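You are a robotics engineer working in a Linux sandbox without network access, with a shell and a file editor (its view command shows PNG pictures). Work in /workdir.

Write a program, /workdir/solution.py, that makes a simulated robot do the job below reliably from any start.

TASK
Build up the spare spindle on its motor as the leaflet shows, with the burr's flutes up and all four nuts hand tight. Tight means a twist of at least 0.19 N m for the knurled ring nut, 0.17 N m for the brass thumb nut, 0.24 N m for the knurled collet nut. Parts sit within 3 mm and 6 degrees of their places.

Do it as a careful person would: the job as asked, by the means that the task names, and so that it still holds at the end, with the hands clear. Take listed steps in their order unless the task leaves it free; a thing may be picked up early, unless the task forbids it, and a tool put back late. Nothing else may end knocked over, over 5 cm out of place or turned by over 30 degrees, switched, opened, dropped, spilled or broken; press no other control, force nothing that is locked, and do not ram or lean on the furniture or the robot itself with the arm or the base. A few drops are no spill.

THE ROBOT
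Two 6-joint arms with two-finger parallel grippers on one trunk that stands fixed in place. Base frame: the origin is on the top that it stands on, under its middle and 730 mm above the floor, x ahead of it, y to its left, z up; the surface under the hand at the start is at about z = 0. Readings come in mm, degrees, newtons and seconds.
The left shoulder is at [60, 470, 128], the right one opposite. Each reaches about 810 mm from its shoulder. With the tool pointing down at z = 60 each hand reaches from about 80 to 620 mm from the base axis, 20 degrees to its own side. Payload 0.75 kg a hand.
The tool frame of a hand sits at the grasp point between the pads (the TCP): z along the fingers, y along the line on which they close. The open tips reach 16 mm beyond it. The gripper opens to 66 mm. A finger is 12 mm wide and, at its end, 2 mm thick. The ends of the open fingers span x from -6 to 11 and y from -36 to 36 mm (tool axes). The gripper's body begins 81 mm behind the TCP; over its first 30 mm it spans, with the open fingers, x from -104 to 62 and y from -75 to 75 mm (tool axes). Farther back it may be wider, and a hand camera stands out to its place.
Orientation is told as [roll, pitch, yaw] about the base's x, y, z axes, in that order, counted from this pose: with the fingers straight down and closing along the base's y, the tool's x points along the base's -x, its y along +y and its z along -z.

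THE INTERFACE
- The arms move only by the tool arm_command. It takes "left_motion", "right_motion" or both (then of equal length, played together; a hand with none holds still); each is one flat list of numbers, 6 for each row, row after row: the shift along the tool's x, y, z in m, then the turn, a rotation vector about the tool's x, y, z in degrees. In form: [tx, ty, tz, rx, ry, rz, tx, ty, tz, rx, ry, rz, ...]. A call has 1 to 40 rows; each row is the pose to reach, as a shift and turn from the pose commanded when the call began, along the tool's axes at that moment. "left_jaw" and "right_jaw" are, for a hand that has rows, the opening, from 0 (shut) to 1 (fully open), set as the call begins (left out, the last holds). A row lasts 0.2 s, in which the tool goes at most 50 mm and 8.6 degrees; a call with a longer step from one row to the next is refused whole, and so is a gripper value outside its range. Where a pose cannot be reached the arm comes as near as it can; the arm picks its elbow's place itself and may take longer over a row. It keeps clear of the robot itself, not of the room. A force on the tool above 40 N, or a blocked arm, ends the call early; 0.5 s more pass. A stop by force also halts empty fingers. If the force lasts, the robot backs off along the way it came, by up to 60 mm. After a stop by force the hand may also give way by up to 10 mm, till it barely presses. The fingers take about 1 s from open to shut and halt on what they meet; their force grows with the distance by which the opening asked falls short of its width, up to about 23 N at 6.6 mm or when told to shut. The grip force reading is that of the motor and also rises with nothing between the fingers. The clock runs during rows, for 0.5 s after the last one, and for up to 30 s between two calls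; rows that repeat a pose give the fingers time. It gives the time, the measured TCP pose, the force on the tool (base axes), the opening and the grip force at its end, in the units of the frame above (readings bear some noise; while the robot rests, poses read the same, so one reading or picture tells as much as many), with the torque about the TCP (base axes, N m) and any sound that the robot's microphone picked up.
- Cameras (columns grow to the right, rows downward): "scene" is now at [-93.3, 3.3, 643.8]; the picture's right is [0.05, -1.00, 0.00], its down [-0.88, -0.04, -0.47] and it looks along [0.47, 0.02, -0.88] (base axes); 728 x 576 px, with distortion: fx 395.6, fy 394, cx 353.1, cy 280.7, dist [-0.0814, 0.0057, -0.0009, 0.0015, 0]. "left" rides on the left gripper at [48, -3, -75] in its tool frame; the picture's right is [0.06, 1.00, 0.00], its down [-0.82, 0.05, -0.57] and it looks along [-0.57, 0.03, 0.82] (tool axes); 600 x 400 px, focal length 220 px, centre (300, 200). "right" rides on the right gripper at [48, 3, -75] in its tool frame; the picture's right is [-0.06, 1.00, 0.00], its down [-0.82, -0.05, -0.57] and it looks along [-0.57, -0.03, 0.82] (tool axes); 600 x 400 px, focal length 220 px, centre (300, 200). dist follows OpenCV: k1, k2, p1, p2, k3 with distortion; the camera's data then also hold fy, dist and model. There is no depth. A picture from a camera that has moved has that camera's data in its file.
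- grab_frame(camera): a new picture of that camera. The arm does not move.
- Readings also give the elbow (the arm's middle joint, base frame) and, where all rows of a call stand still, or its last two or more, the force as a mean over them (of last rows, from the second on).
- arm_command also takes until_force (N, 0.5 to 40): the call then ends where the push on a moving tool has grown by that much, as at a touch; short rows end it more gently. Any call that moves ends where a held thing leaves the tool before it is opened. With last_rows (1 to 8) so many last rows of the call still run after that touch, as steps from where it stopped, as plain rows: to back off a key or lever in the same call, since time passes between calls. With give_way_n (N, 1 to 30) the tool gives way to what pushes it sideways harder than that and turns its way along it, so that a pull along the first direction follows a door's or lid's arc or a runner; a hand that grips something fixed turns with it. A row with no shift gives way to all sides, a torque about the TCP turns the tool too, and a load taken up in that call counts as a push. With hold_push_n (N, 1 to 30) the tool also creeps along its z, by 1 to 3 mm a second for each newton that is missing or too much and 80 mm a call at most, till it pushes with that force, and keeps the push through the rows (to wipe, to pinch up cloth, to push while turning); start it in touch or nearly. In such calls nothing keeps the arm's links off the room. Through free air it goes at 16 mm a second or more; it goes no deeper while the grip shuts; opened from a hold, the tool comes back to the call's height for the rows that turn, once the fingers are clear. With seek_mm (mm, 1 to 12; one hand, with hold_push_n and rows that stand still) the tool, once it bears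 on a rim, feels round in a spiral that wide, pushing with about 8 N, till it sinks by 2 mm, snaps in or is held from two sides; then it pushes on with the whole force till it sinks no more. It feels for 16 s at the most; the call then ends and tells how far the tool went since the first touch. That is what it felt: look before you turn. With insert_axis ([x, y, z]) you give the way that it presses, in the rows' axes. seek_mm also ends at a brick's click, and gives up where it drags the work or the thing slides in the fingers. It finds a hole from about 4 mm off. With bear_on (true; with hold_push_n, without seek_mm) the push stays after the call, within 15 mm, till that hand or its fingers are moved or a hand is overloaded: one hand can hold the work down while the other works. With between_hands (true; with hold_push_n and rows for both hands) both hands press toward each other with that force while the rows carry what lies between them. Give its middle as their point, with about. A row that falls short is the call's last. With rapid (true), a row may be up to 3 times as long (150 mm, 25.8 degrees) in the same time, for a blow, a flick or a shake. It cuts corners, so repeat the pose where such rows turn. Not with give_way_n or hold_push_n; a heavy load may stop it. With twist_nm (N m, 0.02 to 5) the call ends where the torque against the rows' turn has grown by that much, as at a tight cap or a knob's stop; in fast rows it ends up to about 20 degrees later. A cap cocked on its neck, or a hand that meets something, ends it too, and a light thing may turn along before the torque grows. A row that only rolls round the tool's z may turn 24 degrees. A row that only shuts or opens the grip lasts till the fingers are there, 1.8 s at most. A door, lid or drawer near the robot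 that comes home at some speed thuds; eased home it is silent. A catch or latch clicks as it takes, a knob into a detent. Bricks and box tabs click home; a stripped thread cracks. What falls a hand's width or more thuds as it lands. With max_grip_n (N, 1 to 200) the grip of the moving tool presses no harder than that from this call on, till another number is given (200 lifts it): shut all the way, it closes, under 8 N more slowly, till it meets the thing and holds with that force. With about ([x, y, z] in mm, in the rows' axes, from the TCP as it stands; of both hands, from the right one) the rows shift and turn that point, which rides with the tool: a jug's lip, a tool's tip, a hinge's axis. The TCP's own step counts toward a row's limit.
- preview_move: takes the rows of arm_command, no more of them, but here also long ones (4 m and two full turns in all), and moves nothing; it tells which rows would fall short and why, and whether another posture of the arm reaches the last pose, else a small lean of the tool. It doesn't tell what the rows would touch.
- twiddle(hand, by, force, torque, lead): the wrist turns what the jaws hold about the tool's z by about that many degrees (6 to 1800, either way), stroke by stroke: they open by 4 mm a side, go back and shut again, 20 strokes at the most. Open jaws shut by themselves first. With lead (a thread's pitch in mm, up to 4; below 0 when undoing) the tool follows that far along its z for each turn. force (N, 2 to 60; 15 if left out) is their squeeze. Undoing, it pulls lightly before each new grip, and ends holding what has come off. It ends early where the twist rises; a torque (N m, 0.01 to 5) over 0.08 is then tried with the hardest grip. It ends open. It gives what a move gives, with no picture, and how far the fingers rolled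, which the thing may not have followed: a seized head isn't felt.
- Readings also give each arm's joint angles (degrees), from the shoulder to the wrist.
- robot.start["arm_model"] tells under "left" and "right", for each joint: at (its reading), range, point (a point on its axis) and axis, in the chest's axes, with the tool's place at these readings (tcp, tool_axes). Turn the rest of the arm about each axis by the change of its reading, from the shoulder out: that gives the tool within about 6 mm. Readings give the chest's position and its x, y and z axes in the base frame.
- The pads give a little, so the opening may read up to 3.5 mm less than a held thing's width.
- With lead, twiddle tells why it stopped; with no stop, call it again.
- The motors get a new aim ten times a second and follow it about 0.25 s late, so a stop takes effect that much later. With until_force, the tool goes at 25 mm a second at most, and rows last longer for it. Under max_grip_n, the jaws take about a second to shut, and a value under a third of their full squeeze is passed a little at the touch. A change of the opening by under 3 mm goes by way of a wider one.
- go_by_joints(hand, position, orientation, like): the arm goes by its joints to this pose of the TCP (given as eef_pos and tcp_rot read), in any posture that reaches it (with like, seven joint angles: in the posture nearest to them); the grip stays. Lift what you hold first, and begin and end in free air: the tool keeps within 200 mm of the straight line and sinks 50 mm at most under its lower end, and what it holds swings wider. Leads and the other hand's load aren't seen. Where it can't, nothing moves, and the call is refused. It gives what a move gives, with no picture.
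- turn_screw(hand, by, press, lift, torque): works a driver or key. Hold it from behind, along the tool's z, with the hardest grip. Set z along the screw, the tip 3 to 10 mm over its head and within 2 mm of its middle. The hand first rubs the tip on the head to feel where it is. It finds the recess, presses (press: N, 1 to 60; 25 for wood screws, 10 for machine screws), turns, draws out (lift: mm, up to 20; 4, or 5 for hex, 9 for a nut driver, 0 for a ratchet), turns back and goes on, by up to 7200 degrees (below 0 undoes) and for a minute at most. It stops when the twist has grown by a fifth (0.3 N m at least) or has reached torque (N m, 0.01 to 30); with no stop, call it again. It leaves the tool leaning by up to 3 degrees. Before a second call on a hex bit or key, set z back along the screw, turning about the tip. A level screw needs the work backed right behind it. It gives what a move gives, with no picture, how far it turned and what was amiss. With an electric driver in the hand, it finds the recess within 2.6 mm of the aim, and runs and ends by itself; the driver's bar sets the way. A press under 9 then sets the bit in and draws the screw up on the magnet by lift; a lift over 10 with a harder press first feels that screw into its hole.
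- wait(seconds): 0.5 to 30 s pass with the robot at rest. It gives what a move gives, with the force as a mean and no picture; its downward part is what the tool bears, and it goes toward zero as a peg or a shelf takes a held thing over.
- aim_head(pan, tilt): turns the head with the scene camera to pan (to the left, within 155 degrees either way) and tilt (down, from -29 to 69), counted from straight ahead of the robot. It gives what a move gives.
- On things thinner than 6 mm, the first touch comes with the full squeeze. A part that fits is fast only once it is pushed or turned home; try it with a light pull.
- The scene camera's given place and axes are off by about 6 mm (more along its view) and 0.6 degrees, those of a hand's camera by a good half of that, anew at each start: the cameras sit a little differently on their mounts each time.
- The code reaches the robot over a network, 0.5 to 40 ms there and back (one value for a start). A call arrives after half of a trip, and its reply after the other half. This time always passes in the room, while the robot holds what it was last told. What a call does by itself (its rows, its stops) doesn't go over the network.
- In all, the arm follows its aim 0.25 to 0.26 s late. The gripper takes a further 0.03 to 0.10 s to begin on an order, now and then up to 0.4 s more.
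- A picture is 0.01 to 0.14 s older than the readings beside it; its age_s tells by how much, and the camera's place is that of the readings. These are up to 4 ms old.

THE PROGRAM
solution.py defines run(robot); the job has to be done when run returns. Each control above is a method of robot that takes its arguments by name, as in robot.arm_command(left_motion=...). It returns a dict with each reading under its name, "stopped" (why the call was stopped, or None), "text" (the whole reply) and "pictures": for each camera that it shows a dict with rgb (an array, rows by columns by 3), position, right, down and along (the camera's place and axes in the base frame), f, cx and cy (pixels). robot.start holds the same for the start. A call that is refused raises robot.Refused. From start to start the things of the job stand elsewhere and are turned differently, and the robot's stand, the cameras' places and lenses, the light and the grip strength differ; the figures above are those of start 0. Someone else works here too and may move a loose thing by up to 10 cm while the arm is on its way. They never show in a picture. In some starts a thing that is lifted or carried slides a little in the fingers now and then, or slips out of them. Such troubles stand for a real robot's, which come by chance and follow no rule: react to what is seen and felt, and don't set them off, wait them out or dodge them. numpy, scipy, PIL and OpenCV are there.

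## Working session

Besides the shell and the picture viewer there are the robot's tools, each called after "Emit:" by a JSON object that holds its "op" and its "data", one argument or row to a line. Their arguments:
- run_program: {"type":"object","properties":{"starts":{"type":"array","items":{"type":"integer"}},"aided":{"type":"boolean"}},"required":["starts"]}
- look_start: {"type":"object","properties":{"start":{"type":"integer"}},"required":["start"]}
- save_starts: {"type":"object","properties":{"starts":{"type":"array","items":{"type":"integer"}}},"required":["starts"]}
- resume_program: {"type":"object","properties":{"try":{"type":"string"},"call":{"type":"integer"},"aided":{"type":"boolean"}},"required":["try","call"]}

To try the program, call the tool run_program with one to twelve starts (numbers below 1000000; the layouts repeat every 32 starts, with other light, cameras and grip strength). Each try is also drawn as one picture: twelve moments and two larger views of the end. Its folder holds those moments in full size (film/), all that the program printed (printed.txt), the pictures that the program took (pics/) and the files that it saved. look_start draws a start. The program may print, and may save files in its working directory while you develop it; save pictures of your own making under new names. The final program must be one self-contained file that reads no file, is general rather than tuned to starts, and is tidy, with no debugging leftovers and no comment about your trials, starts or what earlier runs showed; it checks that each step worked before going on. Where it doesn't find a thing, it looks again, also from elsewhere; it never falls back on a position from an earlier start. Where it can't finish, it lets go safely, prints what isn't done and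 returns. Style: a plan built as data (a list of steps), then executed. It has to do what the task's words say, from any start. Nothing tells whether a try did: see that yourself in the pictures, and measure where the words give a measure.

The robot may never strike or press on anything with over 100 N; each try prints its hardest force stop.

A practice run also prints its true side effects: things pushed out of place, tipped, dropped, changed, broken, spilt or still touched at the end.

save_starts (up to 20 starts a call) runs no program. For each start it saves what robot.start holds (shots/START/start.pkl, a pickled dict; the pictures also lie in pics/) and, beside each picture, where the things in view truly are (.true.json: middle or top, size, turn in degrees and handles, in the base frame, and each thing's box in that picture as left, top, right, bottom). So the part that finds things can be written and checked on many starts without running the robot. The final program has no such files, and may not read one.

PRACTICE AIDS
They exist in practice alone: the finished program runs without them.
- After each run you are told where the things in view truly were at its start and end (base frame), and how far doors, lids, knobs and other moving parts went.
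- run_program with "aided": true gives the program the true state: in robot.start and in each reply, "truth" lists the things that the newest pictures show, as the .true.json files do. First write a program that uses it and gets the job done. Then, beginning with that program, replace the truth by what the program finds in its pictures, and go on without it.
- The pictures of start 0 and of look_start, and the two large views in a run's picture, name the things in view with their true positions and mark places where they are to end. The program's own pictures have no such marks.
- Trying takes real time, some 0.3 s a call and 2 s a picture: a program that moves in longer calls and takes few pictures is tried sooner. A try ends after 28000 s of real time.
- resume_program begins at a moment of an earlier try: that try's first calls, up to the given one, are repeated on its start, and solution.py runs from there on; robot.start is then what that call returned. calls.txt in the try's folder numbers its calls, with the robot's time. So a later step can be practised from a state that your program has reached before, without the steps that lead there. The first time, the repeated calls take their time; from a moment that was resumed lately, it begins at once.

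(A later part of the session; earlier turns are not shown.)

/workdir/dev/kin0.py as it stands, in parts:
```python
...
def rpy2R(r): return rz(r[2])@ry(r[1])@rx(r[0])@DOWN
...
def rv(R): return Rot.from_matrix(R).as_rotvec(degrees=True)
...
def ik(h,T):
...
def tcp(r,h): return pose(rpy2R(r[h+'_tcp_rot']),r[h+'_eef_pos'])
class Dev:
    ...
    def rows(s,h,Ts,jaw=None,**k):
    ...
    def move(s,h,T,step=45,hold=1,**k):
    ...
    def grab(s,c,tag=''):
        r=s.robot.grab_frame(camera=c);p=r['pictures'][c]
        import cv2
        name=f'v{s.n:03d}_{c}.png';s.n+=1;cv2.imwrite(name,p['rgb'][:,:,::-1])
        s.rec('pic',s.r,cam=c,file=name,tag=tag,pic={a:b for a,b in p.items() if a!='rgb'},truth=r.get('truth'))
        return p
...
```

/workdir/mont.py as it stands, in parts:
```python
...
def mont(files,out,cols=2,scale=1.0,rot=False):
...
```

View /tmp/m.png

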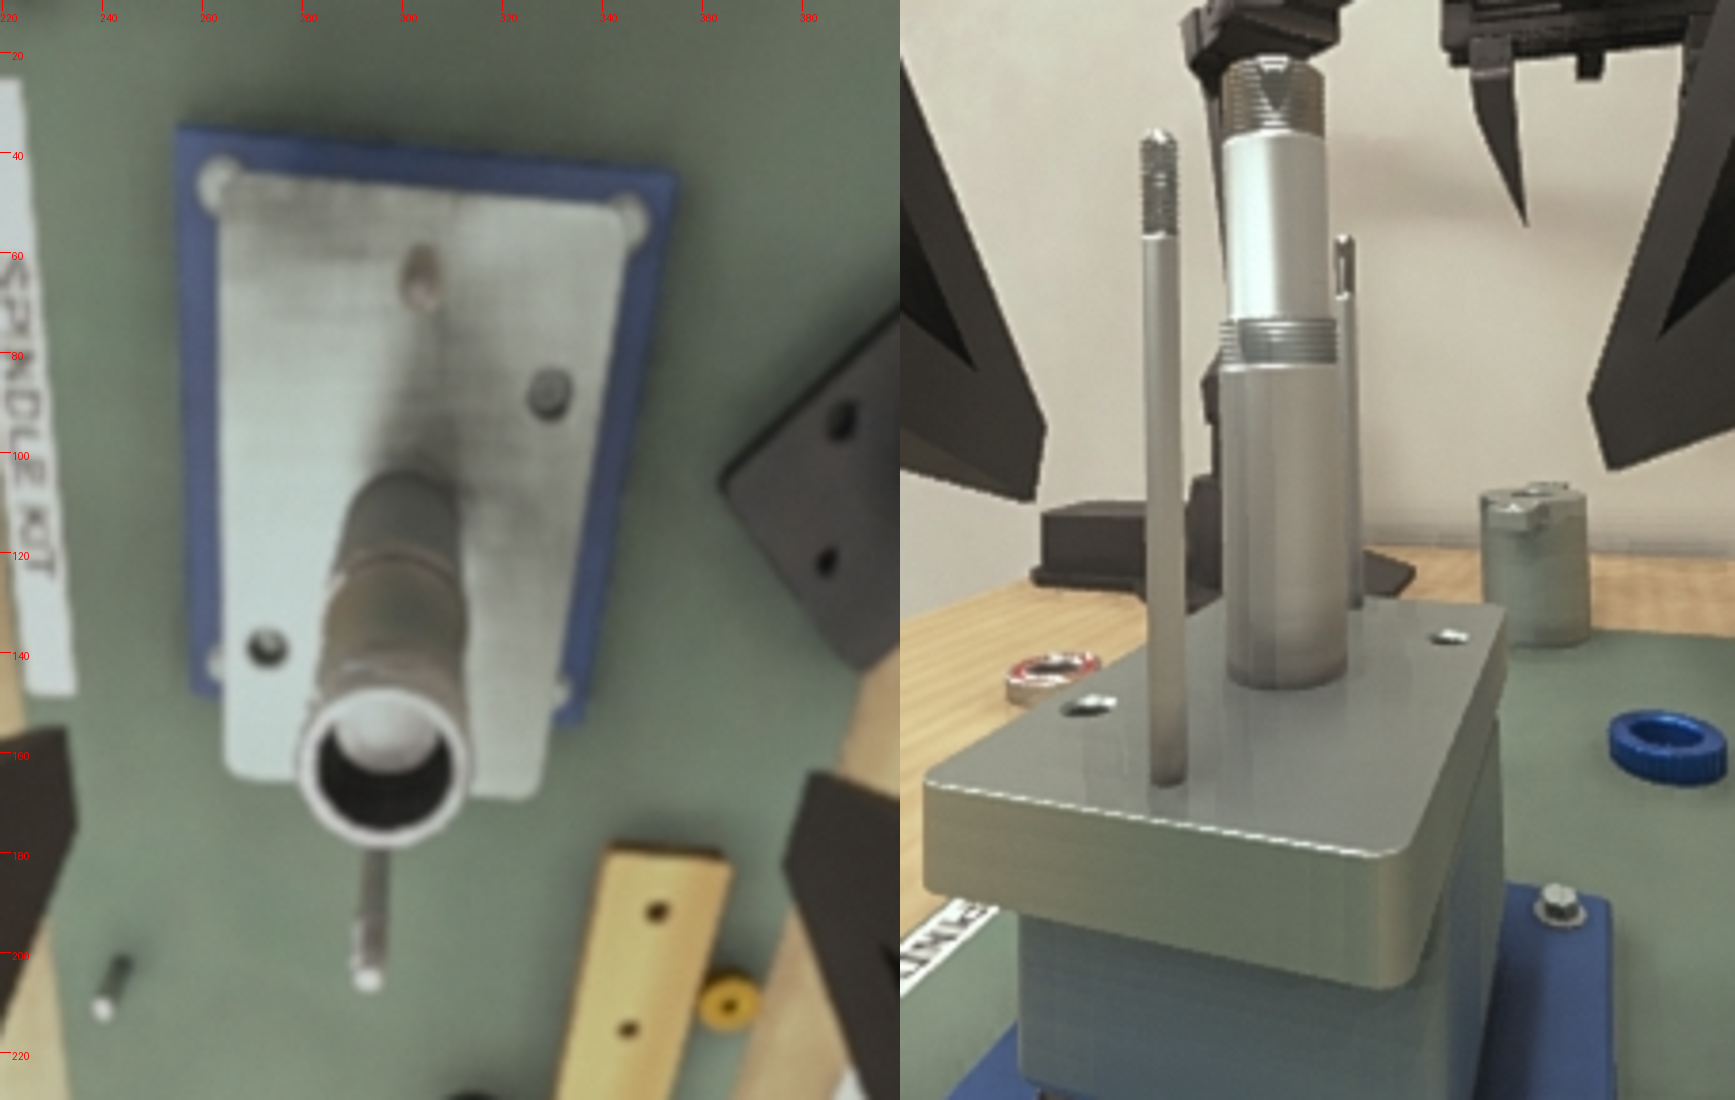

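```bash
cd /workdir; cat > dev/a_geom.py <<'E'
"""Builds up the spare spindle on its motor, step by step as the leaflet shows.

Every part is known by its shape. It is found in the pictures, fitted edge by edge,
picked up, measured again in the fingers and led to its place by eye and by feel.
Lengths are in mm and angles in degrees; a pose is a 4 x 4 matrix.
"""
import itertools
from dataclasses import dataclass, field

import cv2
import numpy as np
from scipy.spatial.transform import Rotation

# ---------------------------------------------------------------- poses

UP = np.array([0.0, 0.0, 1.0])
DOWN = np.diag([-1.0, 1.0, -1.0])
HANDS = ("left", "right")
norm = np.linalg.norm


def turn(vector):
    return cv2.Rodrigues(np.radians(np.asarray(vector, float)))[0]


def rx(angle):
    return turn((angle, 0, 0))


def ry(angle):
    return turn((0, angle, 0))


def rz(angle):
    return turn((0, 0, angle))


def rotvec(R):
    return Rotation.from_matrix(R[:3, :3]).as_rotvec(degrees=True)


def pose(R=np.eye(3), p=(0, 0, 0)):
    T = np.eye(4)
    T[:3, :3], T[:3, 3] = R, p
    return T


def shift(x=0.0, y=0.0, z=0.0):
    return pose(p=(x, y, z))


def inv(T):
    return pose(T[:3, :3].T, -T[:3, :3].T @ T[:3, 3])


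def carry(T, points):
    return np.asarray(points, float) @ T[:3, :3].T + T[:3, 3]


def nudged(T, step):
    """T shifted by step[:3] and turned by step[3:], along its own axes."""
    return T @ pose(turn(step[3:]), step[:3])


def between(A, B):
    """The step that nudges A into B."""
    D = inv(A) @ B
    return np.r_[D[:3, 3], rotvec(D)]


def unit(v):
    return v / np.maximum(norm(v, axis=-1, keepdims=True), 1e-9)


def angle(a, b):
    return float(np.degrees(np.arccos(np.clip(unit(a) @ unit(b), -1, 1))))


def swing(a, b):
    """The least rotation that turns direction a into b."""
    axis = np.cross(a, b)
    if norm(axis) < 1e-9:
        axis = np.cross(a, (1.0, 0.3, 0.1))
    return turn(unit(axis) * angle(a, b))


def heading(v):
    return float(np.degrees(np.arctan2(v[1], v[0])))


def level(degrees):
    return rz(degrees)[:, 0]


def wrap(degrees, period=360.0):
    return (degrees + period / 2) % period - period / 2
E
cat > dev/b_shape.py <<'E'
from a_geom import *

# ---------------------------------------------------------------- shapes

SLABS = np.array([[1, 0], [0, 1], [0.5 ** 0.5, 0.5 ** 0.5], [0.5 ** 0.5, -0.5 ** 0.5]])


@dataclass
class Solid:
    """An upright piece: a rectangle of half sides `core`, swollen by `r` (`r_top` at its top)."""
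    z0: float
    z1: float
    r: float
    core: tuple = (0.0, 0.0)
    at: tuple = (0.0, 0.0)
    r_top: float = None
    holes: tuple = ()        # (x, y, radius), open at the top
    holes_below: tuple = None
    lines: tuple = ()        # (z, radius) of painted rings
    rims: tuple = (True, True)

    def __post_init__(self):
        self.r_top = self.r if self.r_top is None else self.r_top
        self.holes_below = self.holes if self.holes_below is None else self.holes_below

    def outline(self, r, z, step):
        """Points round the piece at height z, and the outward normal at each."""
        a, b = self.core
        n = max(2, round(np.pi * self.r / 2 / step))
        t = (np.arange(4 * n) + 0.5) * np.pi / 2 / n
        out = np.c_[np.cos(t), np.sin(t)]
        base = np.sign(out) * self.core
        for half, across, k in ((a, b, 0), (b, a, 1)):
            m = round(2 * half / step)
            for side in (-1, 1):
                xy, way = np.zeros((m, 2)), np.zeros((m, 2))
                xy[:, k], xy[:, 1 - k], way[:, 1 - k] = ((np.arange(m) + 0.5) * 2 / max(m, 1) - 1) * half, side * across, side
                base, out = np.r_[base, xy], np.r_[out, way]
        return np.c_[base + r * out + self.at, np.full(len(out), z)], np.c_[out, np.zeros(len(out))]

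    def edges(self, eye, step):
        """(points, tangents) of the rims and flanks that face the eye."""
        found = []
        slope = (self.r_top - self.r) / (self.z1 - self.z0)
        faces = ((self.z0, self.r, -1, self.holes_below), (self.z1, self.r_top, 1, self.holes))
        for (z, r, way, holes), sharp in zip(faces, self.rims):
            facing = (eye[2] - z) * way > 0
            if sharp:
                p, out = self.outline(r, z, step)
                keep = facing | (((eye - p) * (out - slope * UP)).sum(1) > 0)
                found.append((p[keep], np.cross(UP, out[keep])))
            rings = [(*self.at, radius) for height, radius in self.lines if height == z and facing]
            for x, y, radius in list(holes) + rings:
                p, out = Solid(0, 1, radius, at=(x, y)).outline(radius, z, step * 0.7)
                found.append((p, np.cross(UP, out)))
        n = max(1, round((self.z1 - self.z0) / step))
        rise = (np.arange(n) + 0.5) / n * (self.z1 - self.z0)
        for corner in itertools.product((-1, 1), repeat=2) if any(self.core) else [(0, 0)]:
            centre = np.multiply(corner, self.core) + self.at
            to_eye = eye[:2] - centre
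            cosine = (self.r + slope * (eye[2] - self.z0)) / max(norm(to_eye), 1e-6)
            for side in (-1, 1) if abs(cosine) < 0.97 else ():
                out = level(heading(to_eye) + side * np.degrees(np.arccos(cosine)))
                if (out[:2] * corner >= 0).all():
                    along = UP + slope * out
                    found.append((np.r_[centre, self.z0] + self.r * out + rise[:, None] * along, np.tile(along, (n, 1))))
        return found

    def hides(self, points, eye, skin=0.2):
        """Which of the points this piece hides from the eye."""
        p = points - (*self.at, 0)
        d = eye - points
        d[np.abs(d) < 1e-9] = 1e-9
        r = min(self.r, self.r_top) - skin
        ends = np.array([(self.z0 + skin - p[:, 2]) / d[:, 2], (self.z1 - skin - p[:, 2]) / d[:, 2]])
        near, far = np.maximum(ends.min(0), 0), np.minimum(ends.max(0), 1)
        if any(self.core):
            half = np.abs(SLABS) @ self.core + r * np.abs(SLABS).max(1)
            off, rate = p[:, :2] @ SLABS.T, d[:, :2] @ SLABS.T + 1e-12
            mid, span = -off / rate, half / np.abs(rate)
            near, far = np.maximum(near, (mid - span).max(1)), np.minimum(far, (mid + span).min(1))
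        else:
            a, b = (d[:, :2] ** 2).sum(1), (p[:, :2] * d[:, :2]).sum(1)
            span = np.sqrt(np.maximum(b * b - a * ((p[:, :2] ** 2).sum(1) - r * r), 0))
            near, far = np.maximum(near, (-b - span) / a), np.minimum(far, (-b + span) / a)
        hidden = far > near + 1e-6
        for x, y, radius in self.holes + self.holes_below:
            through = [norm(points[:, :2] + t[:, None] * d[:, :2] - (x, y), axis=1) < radius + skin for t in (near, far)]
            hidden &= ~(through[0] & through[1])
        return hidden


def hidden(solids, points, eye):
    return np.any([solid.hides(points, eye) for solid in solids], axis=0)


def seen_edges(solids, eye, step):
    """Points and tangents of the edges of a body that show from the eye (in the body's frame)."""
    found = [edge for solid in solids for edge in solid.edges(eye, step)]
    points, tangents = (np.concatenate(part) for part in zip(*found))
    keep = ~hidden(solids, points, eye)
    return points[keep], tangents[keep]
E
cat > dev/ba_motor.py <<'E'
import sys,json,pickle;sys.path.insert(0,'/workdir/dev')
from b_shape import *
from scipy.optimize import least_squares
G=dict(plate=20,fz=88,ft=16,fa=38,fb=60,fr=5,hx=26,hy=26,hr=4.7,sy=48,sr=3,sz=192,r1=11,z1=155,r2=9.5,top=217,bore=7.8,ba=32,bb=42,z1b=146,szb=175,topb=203)
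def motor(g):
    return [Solid(0,12,1,(129,339),(15,0),rims=(False,True)),Solid(12,g['plate'],2,(58,68),rims=(False,True)),Solid(g['plate'],g['fz']-g['ft'],5,(g['ba']-5,g['bb']-5),rims=(True,False)),
     Solid(g['fz']-g['ft'],g['fz'],g['fr'],(g['fa']-g['fr'],g['fb']-g['fr']),holes=((g['hx'],g['hy'],g['hr']),(-g['hx'],-g['hy'],g['hr'])),holes_below=()),
     Solid(g['fz'],g['z1'],g['r1']),Solid(g['z1'],g['top'],g['r2'],holes=((0,0,g['bore']),),holes_below=(),rims=(False,True))]+[Solid(g['fz'],g['sz'],g['sr'],at=(0,s*g['sy'])) for s in(-1,1)]
def load(run,tags):
    out=[]
    for l in open(f'/workdir/runs/{run}/log.jsonl'):
        d=json.loads(l)
        if d['kind']=='pic' and (tags is None or d['tag'] in tags):
            p=d['pic'];d['C']=pose(Rotation.from_matrix(np.c_[p['right'],p['down'],p['along']]).as_matrix(),p['position']);d['im']=cv2.imread(f"/workdir/runs/{run}/{d['file']}")[:,:,::-1].copy();out.append(d)
    return out
def proj(X,P):
    q=carry(X,P);return q[:,:2]/np.maximum(q[:,2:],1)*220.4+(299.5,199.5)
def samp(I,uv): return cv2.remap(I,uv[...,0].astype(np.float32),uv[...,1].astype(np.float32),cv2.INTER_CUBIC,borderMode=cv2.BORDER_REPLICATE)
def fmask(im):
    d=(im.max(2)<95).astype(np.uint8);d[:140]=0;d=cv2.morphologyEx(d,cv2.MORPH_OPEN,np.ones((7,7)))
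    m=np.zeros(d.shape,np.uint8);cv2.fillPoly(m,[np.array([(245,140),(240,190),(160,400),(0,400),(0,180),(100,175)]),np.array([(355,140),(360,190),(440,400),(600,400),(600,180),(500,175)])],1)
    return m>0
def geo(X,P,Tn):
    uv=proj(X,P);t=unit(proj(X,P+0.1*Tn)-uv);return uv,np.c_[t[:,1],-t[:,0]]
def inside(d,X,P,uv):
    ok=(uv[:,0]>4)&(uv[:,0]<595)&(uv[:,1]>4)&(uv[:,1]<395)&(carry(X,P)[:,2]>10)
    u=np.clip(uv,0,(599,399)).astype(int);return ok&~d['mask'][u[:,1],u[:,0]]
def search(d,uv,n,L):
    s=np.arange(-L-1,L+1.01,0.5);v=samp(d['f'],uv[:,None]+s[None,:,None]*n[:,None]);g=norm(v[:,2:]-v[:,:-2],axis=2);s=s[1:-1]
    pk=(g[:,1:-1]>=g[:,2:])&(g[:,1:-1]>g[:,:-2]);sc=np.where(pk,np.minimum(g[:,1:-1],25)*np.exp(-(s[1:-1]/L)**2),0);k=sc.argmax(1)+1;i=np.arange(len(k))
    a,b,c=g[i,k-1],g[i,k],g[i,k+1];off=s[k]+0.25*(a-c)/np.minimum(a-2*b+c,-1e-6);w=np.clip((b-2)/8,0,1)*(sc.max(1)>0)
    return np.clip(off,-L,L),w
def coarse(d,sol,X,R=30):
    P,Tn=seen_edges(sol,inv(X)[:3,3],6);f=cv2.GaussianBlur(d['f'],(0,0),1.2);gx=cv2.Sobel(f,-1,1,0)/8;gy=cv2.Sobel(f,-1,0,1)/8
    maps=np.array([cv2.GaussianBlur(np.minimum(norm(gx*np.cos(a)+gy*np.sin(a),axis=2),8)-0.6*np.minimum(norm(gy*np.cos(a)-gx*np.sin(a),axis=2),8),(0,0),1.5) for a in np.arange(8)*np.pi/8])
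    uv,n=geo(X,P,Tn);ok=inside(d,X,P,uv);P=P[ok];b=np.round(np.arctan2(n[ok,1],n[ok,0])/np.pi*8).astype(int)%8;best=(-9,)
    for a in np.arange(-7,7.1,.7):
      for c in np.arange(-7,7.1,.7):
        for e in (-3,0,3):
          Y=pose(turn((a,c,e)))@X;u=np.clip(proj(Y,P),0,(599,399)).astype(int);s=maps[b,u[:,1],u[:,0]].mean()
          if s>best[0]:best=(s,Y)
    return best[1]
def fit(d,sol,X,Ls=(8,6,4,3,2,2,1.5),step=3):
    for L in Ls:
        P,Tn=seen_edges(sol,inv(X)[:3,3],step);uv,n=geo(X,P,Tn);ok=inside(d,X,P,uv);P,uv,n=P[ok],uv[ok],n[ok];off,w=search(d,uv,n,L)
        J=np.array([((proj(nudged(X,e*0.01),P)-uv)*n).sum(1)/0.01 for e in np.eye(6)]).T;x=np.zeros(6)
        for _ in range(5):
            W=w/(1+((off-J@x)/(L/4))**2)**2;x=np.linalg.solve(J.T@(J*W[:,None])+np.eye(6)*.01,J.T@(W*off))
        X=nudged(X,x)
    return X,(w*(abs(off)<.7)).mean()
def draw(d,sol,X,box=None,k=3,step=2):
    im=cv2.resize(d['im'],None,fx=k,fy=k,interpolation=cv2.INTER_CUBIC);P,Tn=seen_edges(sol,inv(X)[:3,3],step)
    for u in proj(X,P): cv2.circle(im,tuple(np.clip((u+.5)*k-.5,-9,9999).round().astype(int).tolist()),1,(255,0,0),-1)
    return im if box is None else im[box[1]*k:box[3]*k,box[0]*k:box[2]*k]
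def prep(d): d['f']=cv2.GaussianBlur(d['im'].astype(np.float32),(0,0),0.6);d['mask']=fmask(d['im']);return d
if __name__=='__main__':
    D=[prep(d) for r in('005_start18','005_start50') for d in load(r,('top','side'))]
    M=shift(240,30,0)
    for d in D:
        X=coarse(d,motor(G),inv(d['C'])@M);d['X'],q=fit(d,motor(G),X);print(d['file'],round(q,2),between(d['C'],M@inv(d['X'])).round(1))
    pickle.dump([d['X'] for d in D],open('/tmp/X.pkl','wb'))
    sys.path.insert(0,'/workdir');from mont import mont
    mont([draw(D[i],motor(G),D[i]['X'],(200,0,400,280),2) for i in(20,22,29,30,31,32,33,36,37,38)],'/tmp/m.png',5,.9)
E
python3 dev/ba_motor.py | tail -40
```

```text
v000_left.png 0.63 [ 7.4  4.8 -7.3  1.7 -0.3 -1.4]
v001_left.png 0.52 [ 0.7  5.  -2.   2.3  2.9 -0.2]
v002_left.png 0.59 [3.  7.9 2.1 1.4 2.2 0.7]
v003_left.png 0.69 [-1.7 13.7 -1.7  0.2  2.3  0.8]
v004_left.png 0.68 [-7.   6.6 -2.2 -1.4  1.6  0.3]
v005_left.png 0.59 [ 7.9  5.1 -7.7  1.7 -0.4 -1.1]
v006_left.png 0.72 [  3.8  -2.6 -13.2   0.1  -1.1  -1.4]
v007_left.png 0.47 [-2.7 -4.1 -5.3 -0.7 -0.7 -2. ]
v008_left.png 0.56 [-6.  -0.5 -4.5 -2.   0.  -1.3]
v009_left.png 0.61 [ 7.6  2.1 -8.5  1.4 -0.5 -1. ]
v010_left.png 0.68 [ 6.6  0.5 -8.9  1.1 -0.8 -1.4]
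v011_left.png 0.59 [ 4.7  2.6 -6.7  0.1 -0.8 -1.8]
v012_left.png 0.45 [ 2.6 -3.8  1.7  1.   0.1 -2.1]
v013_left.png 0.62 [ 1.9 -4.4 -8.4 -1.9 -0.5 -0.9]
v014_left.png 0.51 [ 3.8 -1.3 -8.1 -1.8 -0.6 -0.5]
v015_left.png 0.65 [-2.  -2.6  0.7 -1.4  0.6 -1. ]
v025_right.png 0.72 [ 0.8 -5.3 -6.9 -0.4  0.8  2.9]
v026_right.png 0.59 [-0.2  6.8 -2.6 -0.5 -1.1  3.5]
v027_right.png 0.53 [-1.9  4.4 -4.6  0.9 -2.4  3.2]
v028_right.png 0.55 [ 0.4 -3.4 -0.  -2.3 -2.2  1.5]
v000_left.png 0.58 [ 3.9 -2.1 -8.4  1.4 -0.5 -1.2]
v001_left.png 0.64 [ 5.7  6.2 -5.1  2.2  0.3 -0.7]
v002_left.png 0.55 [-1.   8.3 -0.4  1.5  1.7  0.1]
v003_left.png 0.58 [-5.5 11.9  0.8  0.6  2.   0.6]
v004_left.png 0.54 [-11.1   4.2   0.2  -1.1   1.5  -0. ]
v005_left.png 0.54 [ 3.8  2.7 -4.9  1.9 -0.6 -1.1]
v006_left.png 0.42 [-1.2 -2.5 -5.6  1.5 -0.9 -2.2]
v007_left.png 0.39 [-4.7 -3.8 -6.4 -0.2 -1.6 -2.1]
v008_left.png 0.49 [-10.6  -1.5  -2.9  -1.5   0.   -1.4]
v009_left.png 0.48 [ 3.8  4.9 -4.6  2.1 -0.7 -1.1]
v010_left.png 0.59 [ 1.4 -0.4 -6.1  1.4 -0.8 -1.6]
v011_left.png 0.54 [ 0.1  0.9 -5.1  0.3 -0.8 -2. ]
v012_left.png 0.55 [ 0.3 -0.2 -3.9  1.2  0.  -1.7]
v013_left.png 0.55 [-3.1 -6.  -5.6 -1.6 -0.4 -1. ]
v014_left.png 0.41 [-1.4 -1.7 -3.  -0.8 -0.3 -0.4]
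v015_left.png 0.53 [ 0.2 -4.2 -5.1 -1.5 -1.2 -1.5]
v025_right.png 0.66 [ 1.9  0.6 -1.7 -0.1  0.6  2.6]
v026_right.png 0.53 [ 0.1  1.6 -3.2 -0.7 -1.1  3.2]
v027_right.png 0.5 [-2.1  1.2 -3.5  0.9 -2.3  2.9]
v028_right.png 0.52 [-0.  -5.  -1.3 -2.  -2.   1.1]
```

View /tmp/m.png

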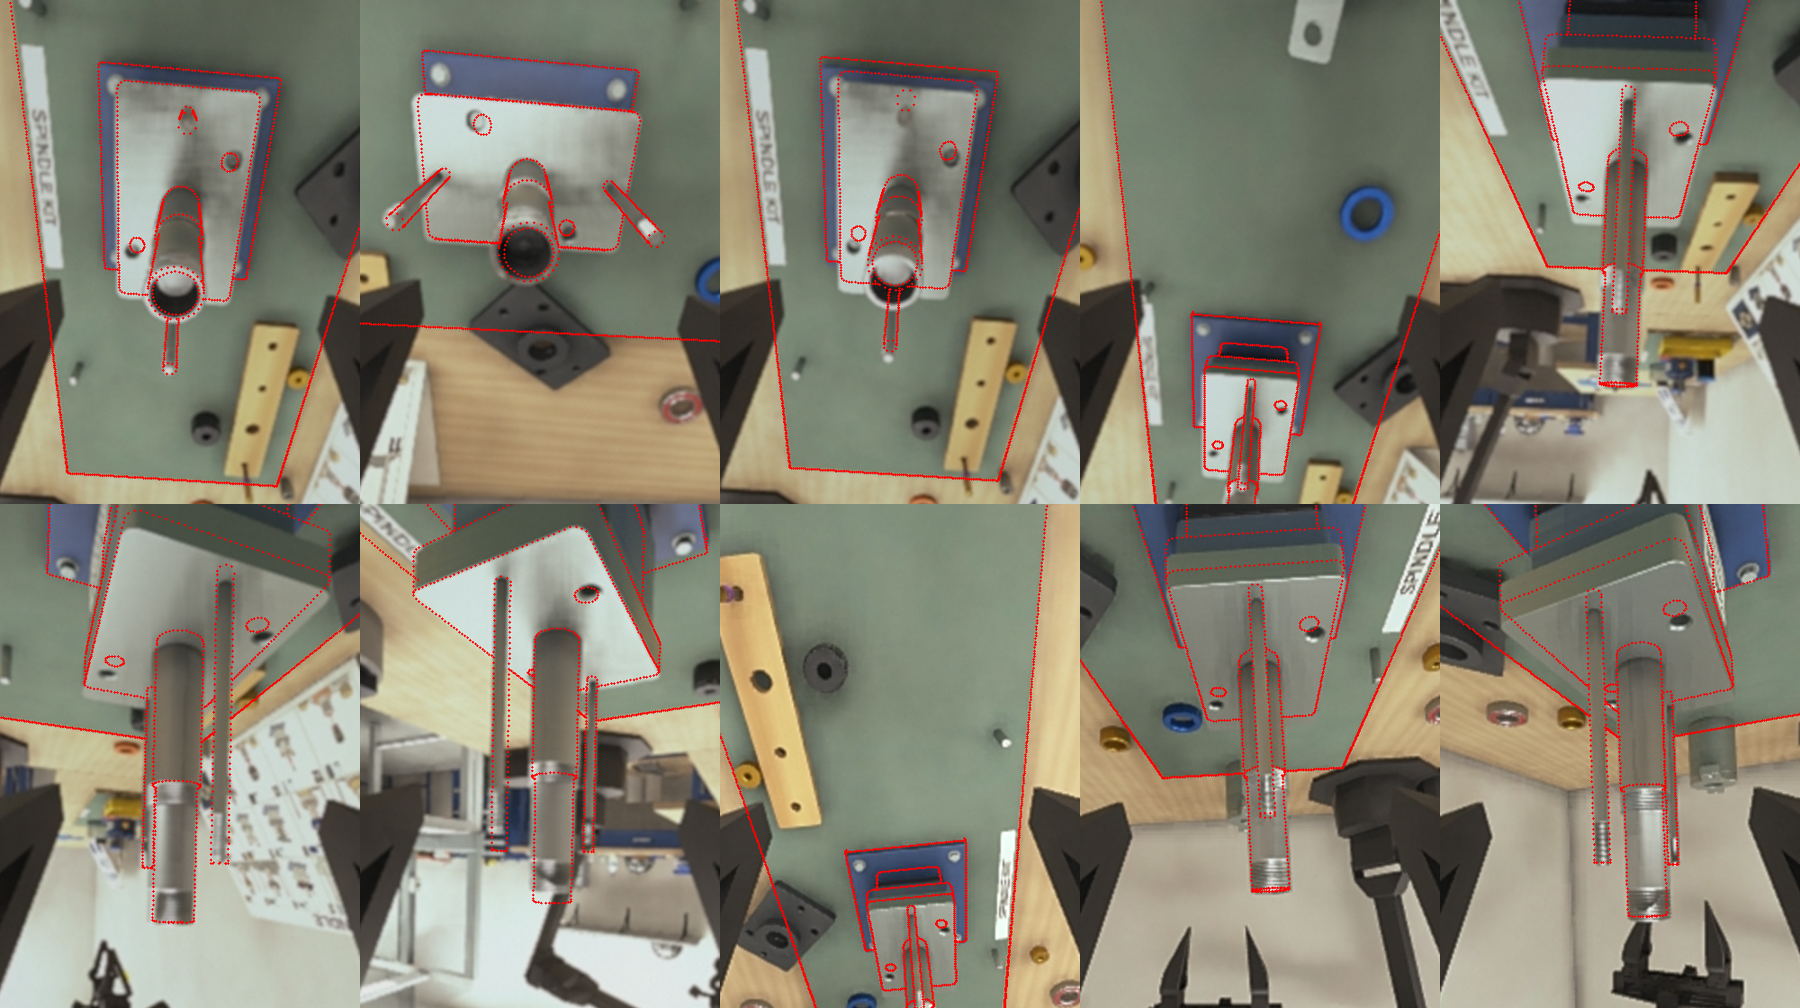

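```bash
cd /workdir; cat > dev/ba.py <<'E'
from ba_motor import *
from scipy.spatial import cKDTree
def bundle(D,build,g,keys,Ls,sig=5,step=3,prior=None,quiet=False):
    g=dict(g);g0=dict(g)
    for L in Ls:
        K=len(keys);H=np.eye(K)/sig**2;b=np.array([(g0[k]-g[k])/sig**2 for k in keys]);back=[];qs=[]
        for d in D:
            mk=(lambda gg:build(gg,d)) if build.__code__.co_argcount==2 else build
            X=d['X'];eye=inv(X)[:3,3];P,Tn=seen_edges(mk(g),eye,step);uv,n=geo(X,P,Tn);ok=inside(d,X,P,uv);P,uv,n=P[ok],uv[ok],n[ok];off,w=search(d,uv,n,L)
            J=np.array([((proj(nudged(X,e*0.01),P)-uv)*n).sum(1)/0.01 for e in np.eye(6)]).T;A=[]
            for k in keys:
                g2=dict(g);g2[k]+=1e-3;Q=np.concatenate([e[0] for s in mk(g2) for e in s.edges(eye,step)]);dist,i=cKDTree(Q).query(P)
                A.append(np.where(dist<5e-3,((proj(X,Q[i])-uv)*n).sum(1)/1e-3,0))
            A=np.array(A).T;W=w/(1+(off/(L/2.5))**2)**2
            Hp=J.T@(J*W[:,None])+np.eye(6)*.01;bp=J.T@(W*off)
            if 'prior' in d: Hp+=np.diag(d['prior'][1]);bp+=d['prior'][1]*between(X,d['prior'][0])
            Hi=np.linalg.inv(Hp);C=J.T@(A*W[:,None])
            H+=A.T@(A*W[:,None])-C.T@Hi@C;b+=A.T@(W*off)-C.T@Hi@bp;back.append((Hi,C,bp));qs.append((w*(abs(off)<.7)).mean())
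        x=np.linalg.solve(H,b)
        for k,v in zip(keys,x):g[k]+=v
        for d,(Hi,C,bp) in zip(D,back):d['X']=nudged(d['X'],Hi@(bp-C@x))
    if not quiet: print({k:round(float(g[k]),2) for k in keys},np.round(np.mean(qs),3))
    return g
if __name__=='__main__':
    D=[prep(d) for r in('005_start18','005_start50') for d in load(r,('top','side'))]
    M=shift(240,30,0);g=dict(G,fz=94,hx=27,fa=40,fb=62,z1=160,sz=195,r1=11.5,r2=10,bore=8.5,ba=33,bb=45)
    keys=[k for k in g if k not in('z1b','szb','topb')]
    for it in range(3):
        for d in D:
            X=coarse(d,motor(g),inv(d['C'])@M) if it==0 else d['X'];d['X'],q=fit(d,motor(g),X)
        g=bundle(D,motor,g,keys,(5,4,3,3,2,2) if it<2 else (2,2,1.5,1.5,1.5))
    pickle.dump((g,[d['X'] for d in D]),open('/tmp/X.pkl','wb'))
    sys.path.insert(0,'/workdir');from mont import mont
    mont([draw(D[i],motor(g),D[i]['X'],(220,0,380,280),3) for i in(20,22,33,38,39)],'/tmp/m.png',5,.8)
E
time python3 dev/ba.py
```

```text
{'plate': 19.33, 'fz': 94.32, 'ft': 15.57, 'fa': 38.45, 'fb': 60.88, 'fr': 5.51, 'hx': 27.83, 'hy': 27.79, 'hr': 4.26, 'sy': 49.36, 'sr': 2.73, 'sz': 194.46, 'r1': 12.33, 'z1': 160.58, 'r2': 10.72, 'top': 217.6, 'bore': 8.86, 'ba': 33.82, 'bb': 45.15} 0.719
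{'plate': 19.26, 'fz': 94.26, 'ft': 15.68, 'fa': 38.37, 'fb': 60.75, 'fr': 5.55, 'hx': 28.24, 'hy': 28.21, 'hr': 4.73, 'sy': 49.55, 'sr': 2.73, 'sz': 192.35, 'r1': 12.38, 'z1': 160.59, 'r2': 10.84, 'top': 217.95, 'bore': 8.54, 'ba': 35.34, 'bb': 42.4} 0.799
{'plate': 19.48, 'fz': 94.42, 'ft': 15.67, 'fa': 38.32, 'fb': 60.68, 'fr': 5.55, 'hx': 28.25, 'hy': 28.19, 'hr': 4.77, 'sy': 49.48, 'sr': 2.73, 'sz': 192.15, 'r1': 12.37, 'z1': 160.65, 'r2': 10.82, 'top': 218.08, 'bore': 8.5, 'ba': 35.38, 'bb': 42.17} 0.81
real	3m23.437s
user	3m20.529s
sys	0m1.456s
```

View /tmp/m.png

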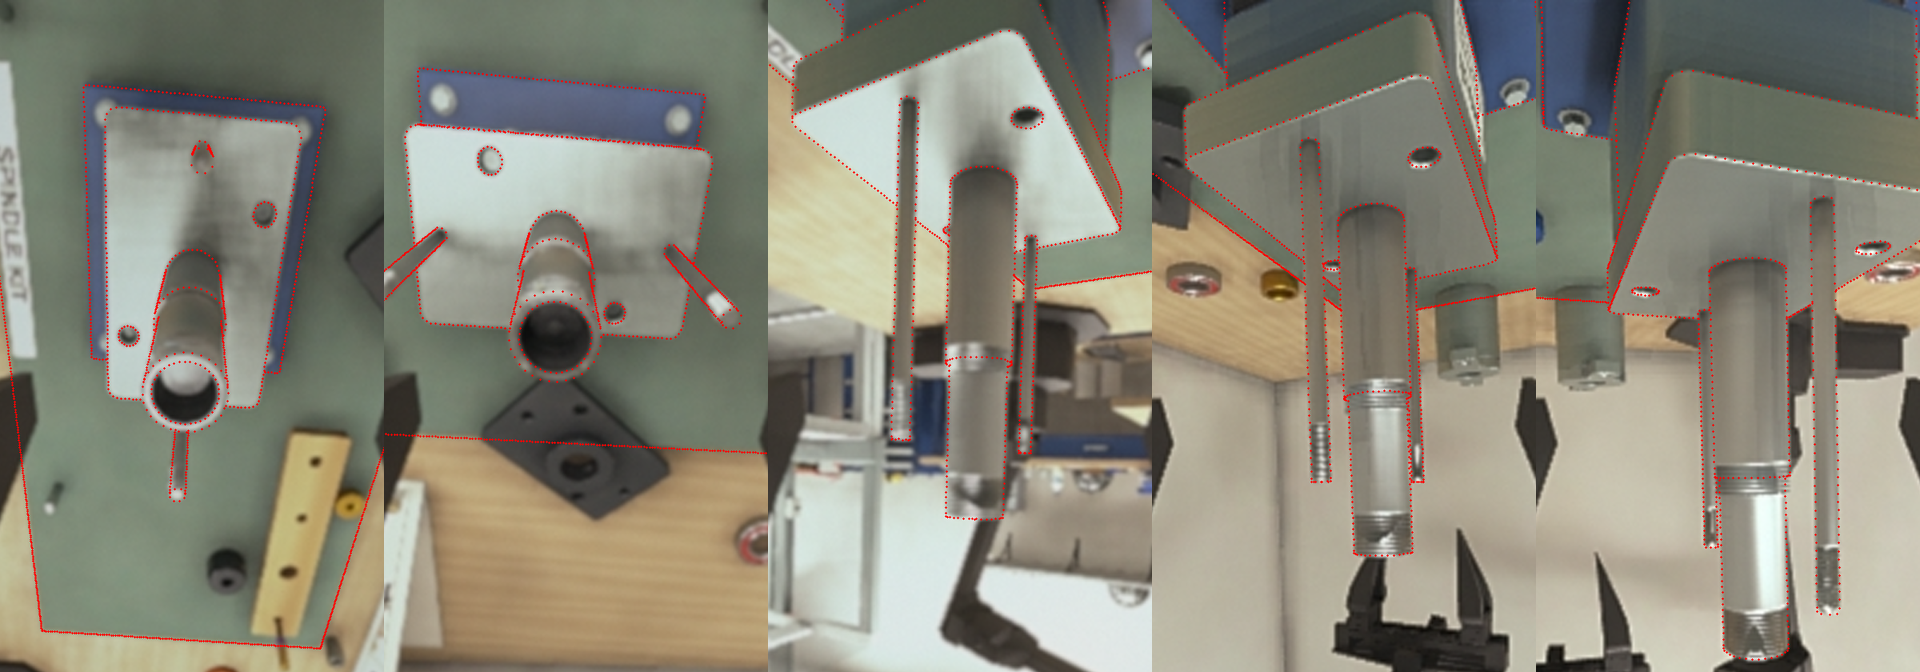

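```bash
cd /workdir; cat > dev/ba2.py <<'E'
from ba import *
g0,Xs=pickle.load(open('/tmp/X.pkl','rb'))
D=[prep(d) for r in('005_start18','005_start50') for d in load(r,('top','side'))]
for d,X in zip(D,Xs): d['X']=X
def motor(g):
    return [Solid(0,12,1,(g['Ba']-1,g['Bb']-1),(g['Bx'],0),rims=(False,True)),Solid(12,g['plate'],2,(g['pa']-2,g['pb']-2),rims=(False,True)),Solid(g['plate'],g['fz']-g['ft'],5,(g['ba']-5,g['bb']-5),rims=(False,False)),
     Solid(g['fz']-g['ft'],g['fz'],g['fr'],(g['fa']-g['fr'],g['fb']-g['fr']),holes=((g['hx'],g['hy'],g['hr']),(-g['hx'],-g['hy'],g['hr'])),holes_below=()),
     Solid(g['fz'],g['z1'],g['r1']),Solid(g['z1'],g['top'],g['r2'],holes=((0,0,g['bore']),),holes_below=(),rims=(False,True)),
     Solid(12,g['Rz'],3,(g['Ra']-3,g['Rb']-3),(g['Rx'],g['Ry']),holes=tuple((g['Rx'],g[f'y{i}'],g[f'h{i}']) for i in range(3)),holes_below=(),rims=(False,True)),
     Solid(12,12.3,0.2,(g['La'],g['Lb']),(g['Lx'],0),rims=(False,True))
     ]+[Solid(g['fz'],g['sz'],g['sr'],at=(0,s*g['sy'])) for s in(-1,1)]
g=dict(g0,fa=38,fb=60,top=216.5,z1=165,Ba=129,Bb=337,Bx=15,pa=59.5,pb=69.5,Rz=24,Ra=20,Rb=103,Rx=95,Ry=-210,y0=-130,y1=-180,y2=-235,h0=4.5,h1=4.5,h2=8,La=7.5,Lb=75,Lx=-104,sy=49,hx=28,hy=28,fz=94,sz=191)
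keys=[k for k in g if k not in('z1b','szb','topb','fa','fb','top')]
D=D[::2]+D[17::2][:2]+D[37::2]
g=bundle(D,motor,g,keys,(5,4,3,3,2,2,2,1.5,1.5),step=4)
pickle.dump(g,open('/tmp/g.pkl','wb'))
sys.path.insert(0,'/workdir');from mont import mont
mont([draw(D[i],motor(g),D[i]['X'],(170,20,430,320),3) for i in(0,8)],'/tmp/m.png',5,.9)
E
time python3 dev/ba2.py
```

```text
{'plate': 20.29, 'fz': 94.19, 'ft': 15.57, 'fr': 5.41, 'hx': 28.02, 'hy': 27.94, 'hr': 4.69, 'sy': 49.02, 'sr': 2.7, 'sz': 189.41, 'r1': 12.28, 'z1': 164.34, 'r2': 10.68, 'bore': 8.46, 'ba': 37.38, 'bb': 38.61, 'Ba': 128.97, 'Bb': 338.77, 'Bx': 15.23, 'pa': 58.88, 'pb': 68.71, 'Rz': 24.23, 'Ra': 20.21, 'Rb': 99.86, 'Rx': 95.0, 'Ry': -209.54, 'y0': -129.94, 'y1': -179.84, 'y2': -234.75, 'h0': 4.07, 'h1': 4.09, 'h2': 7.46, 'La': 7.19, 'Lb': 75.1, 'Lx': -103.76} 0.858
real	1m44.868s
user	2m6.100s
sys	0m0.372s
```

View /tmp/m.png

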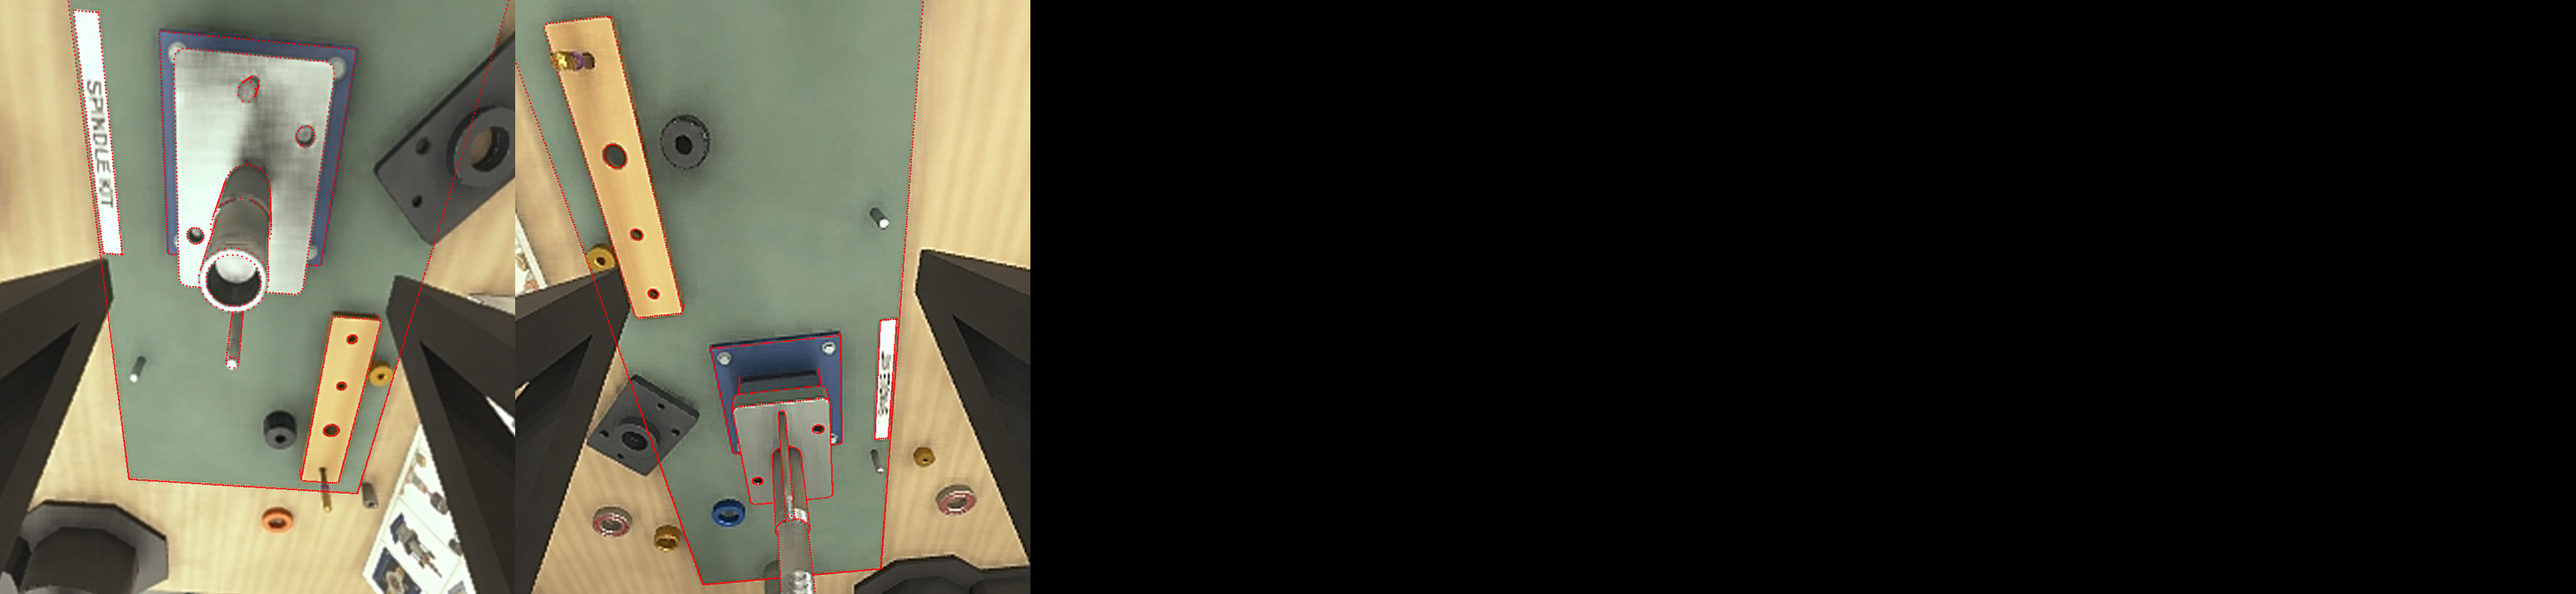

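```bash
cd /workdir
cat > solution.py <<'E'
import sys; sys.path.insert(0,'/workdir/dev')
from kin0 import *
def run(robot):
    d=Dev(robot); t0=time.time()
    M=np.array([t for t in robot.start['truth'] if t['name']=='spindle motor'][0]['centre']);M[2]=0
    rng=np.random.default_rng(int(robot.start['pictures']['scene']['f']*10))
    for h,s in(('left',1),('right',-1)): d.move(h,pose(rpy2R([0,0,0]),[200,s*440,310]),hold=0)
    robot.aim_head(pan=3,tilt=55); d.grab('scene','park')
    d.grab('left','park');d.grab('right','park')
    for h,s in(('left',1),('right',-1)):
        n=0;y0=-s*90
        while n<12:
            p=np.array([rng.uniform(120,460 if s>0 else M[0]+60),s*rng.uniform(120,400),rng.uniform(125,260)])
            if np.hypot(*(p-M)[:2])<190 or (s<0 and p[1]>-170):continue
            if s>0 and p[1]<200: continue
            az=np.degrees(np.arctan2(*(M-p)[1::-1]))+rng.uniform(-25,25)
            R=rz(az)@ry(-rng.uniform(-10,40))@rx(rng.uniform(-20,20))@DOWN
            T=pose(R,p)
            if ik(h,T) is None: continue
            d.move(h,T,hold=0);errs=[]
            for it in range(3):
                A=tcp(d.r,h);e=T[:3,3]-A[:3,3];w=rv(T[:3,:3]@A[:3,:3].T);errs.append((e.round(1).tolist(),round(np.linalg.norm(w),1)))
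                if it==2 or n%2:break
                C=d.cmd[h];d.rows(h,[pose(Rot.from_rotvec(w,degrees=True).as_matrix()@C[:3,:3],C[:3,3]+e)])
            d.grab(h,'kin');n+=1
            print(h,errs)
        d.move(h,pose(rpy2R([0,0,0]),[200,s*440,310]),hold=0)
        d.rows(h,[d.cmd[h]]*4,jaw=0.5);d.grab(h,'half')
        d.rows(h,[d.cmd[h]]*4,jaw=0.15);d.grab(h,'half')
E
```

```text
(no output)
```

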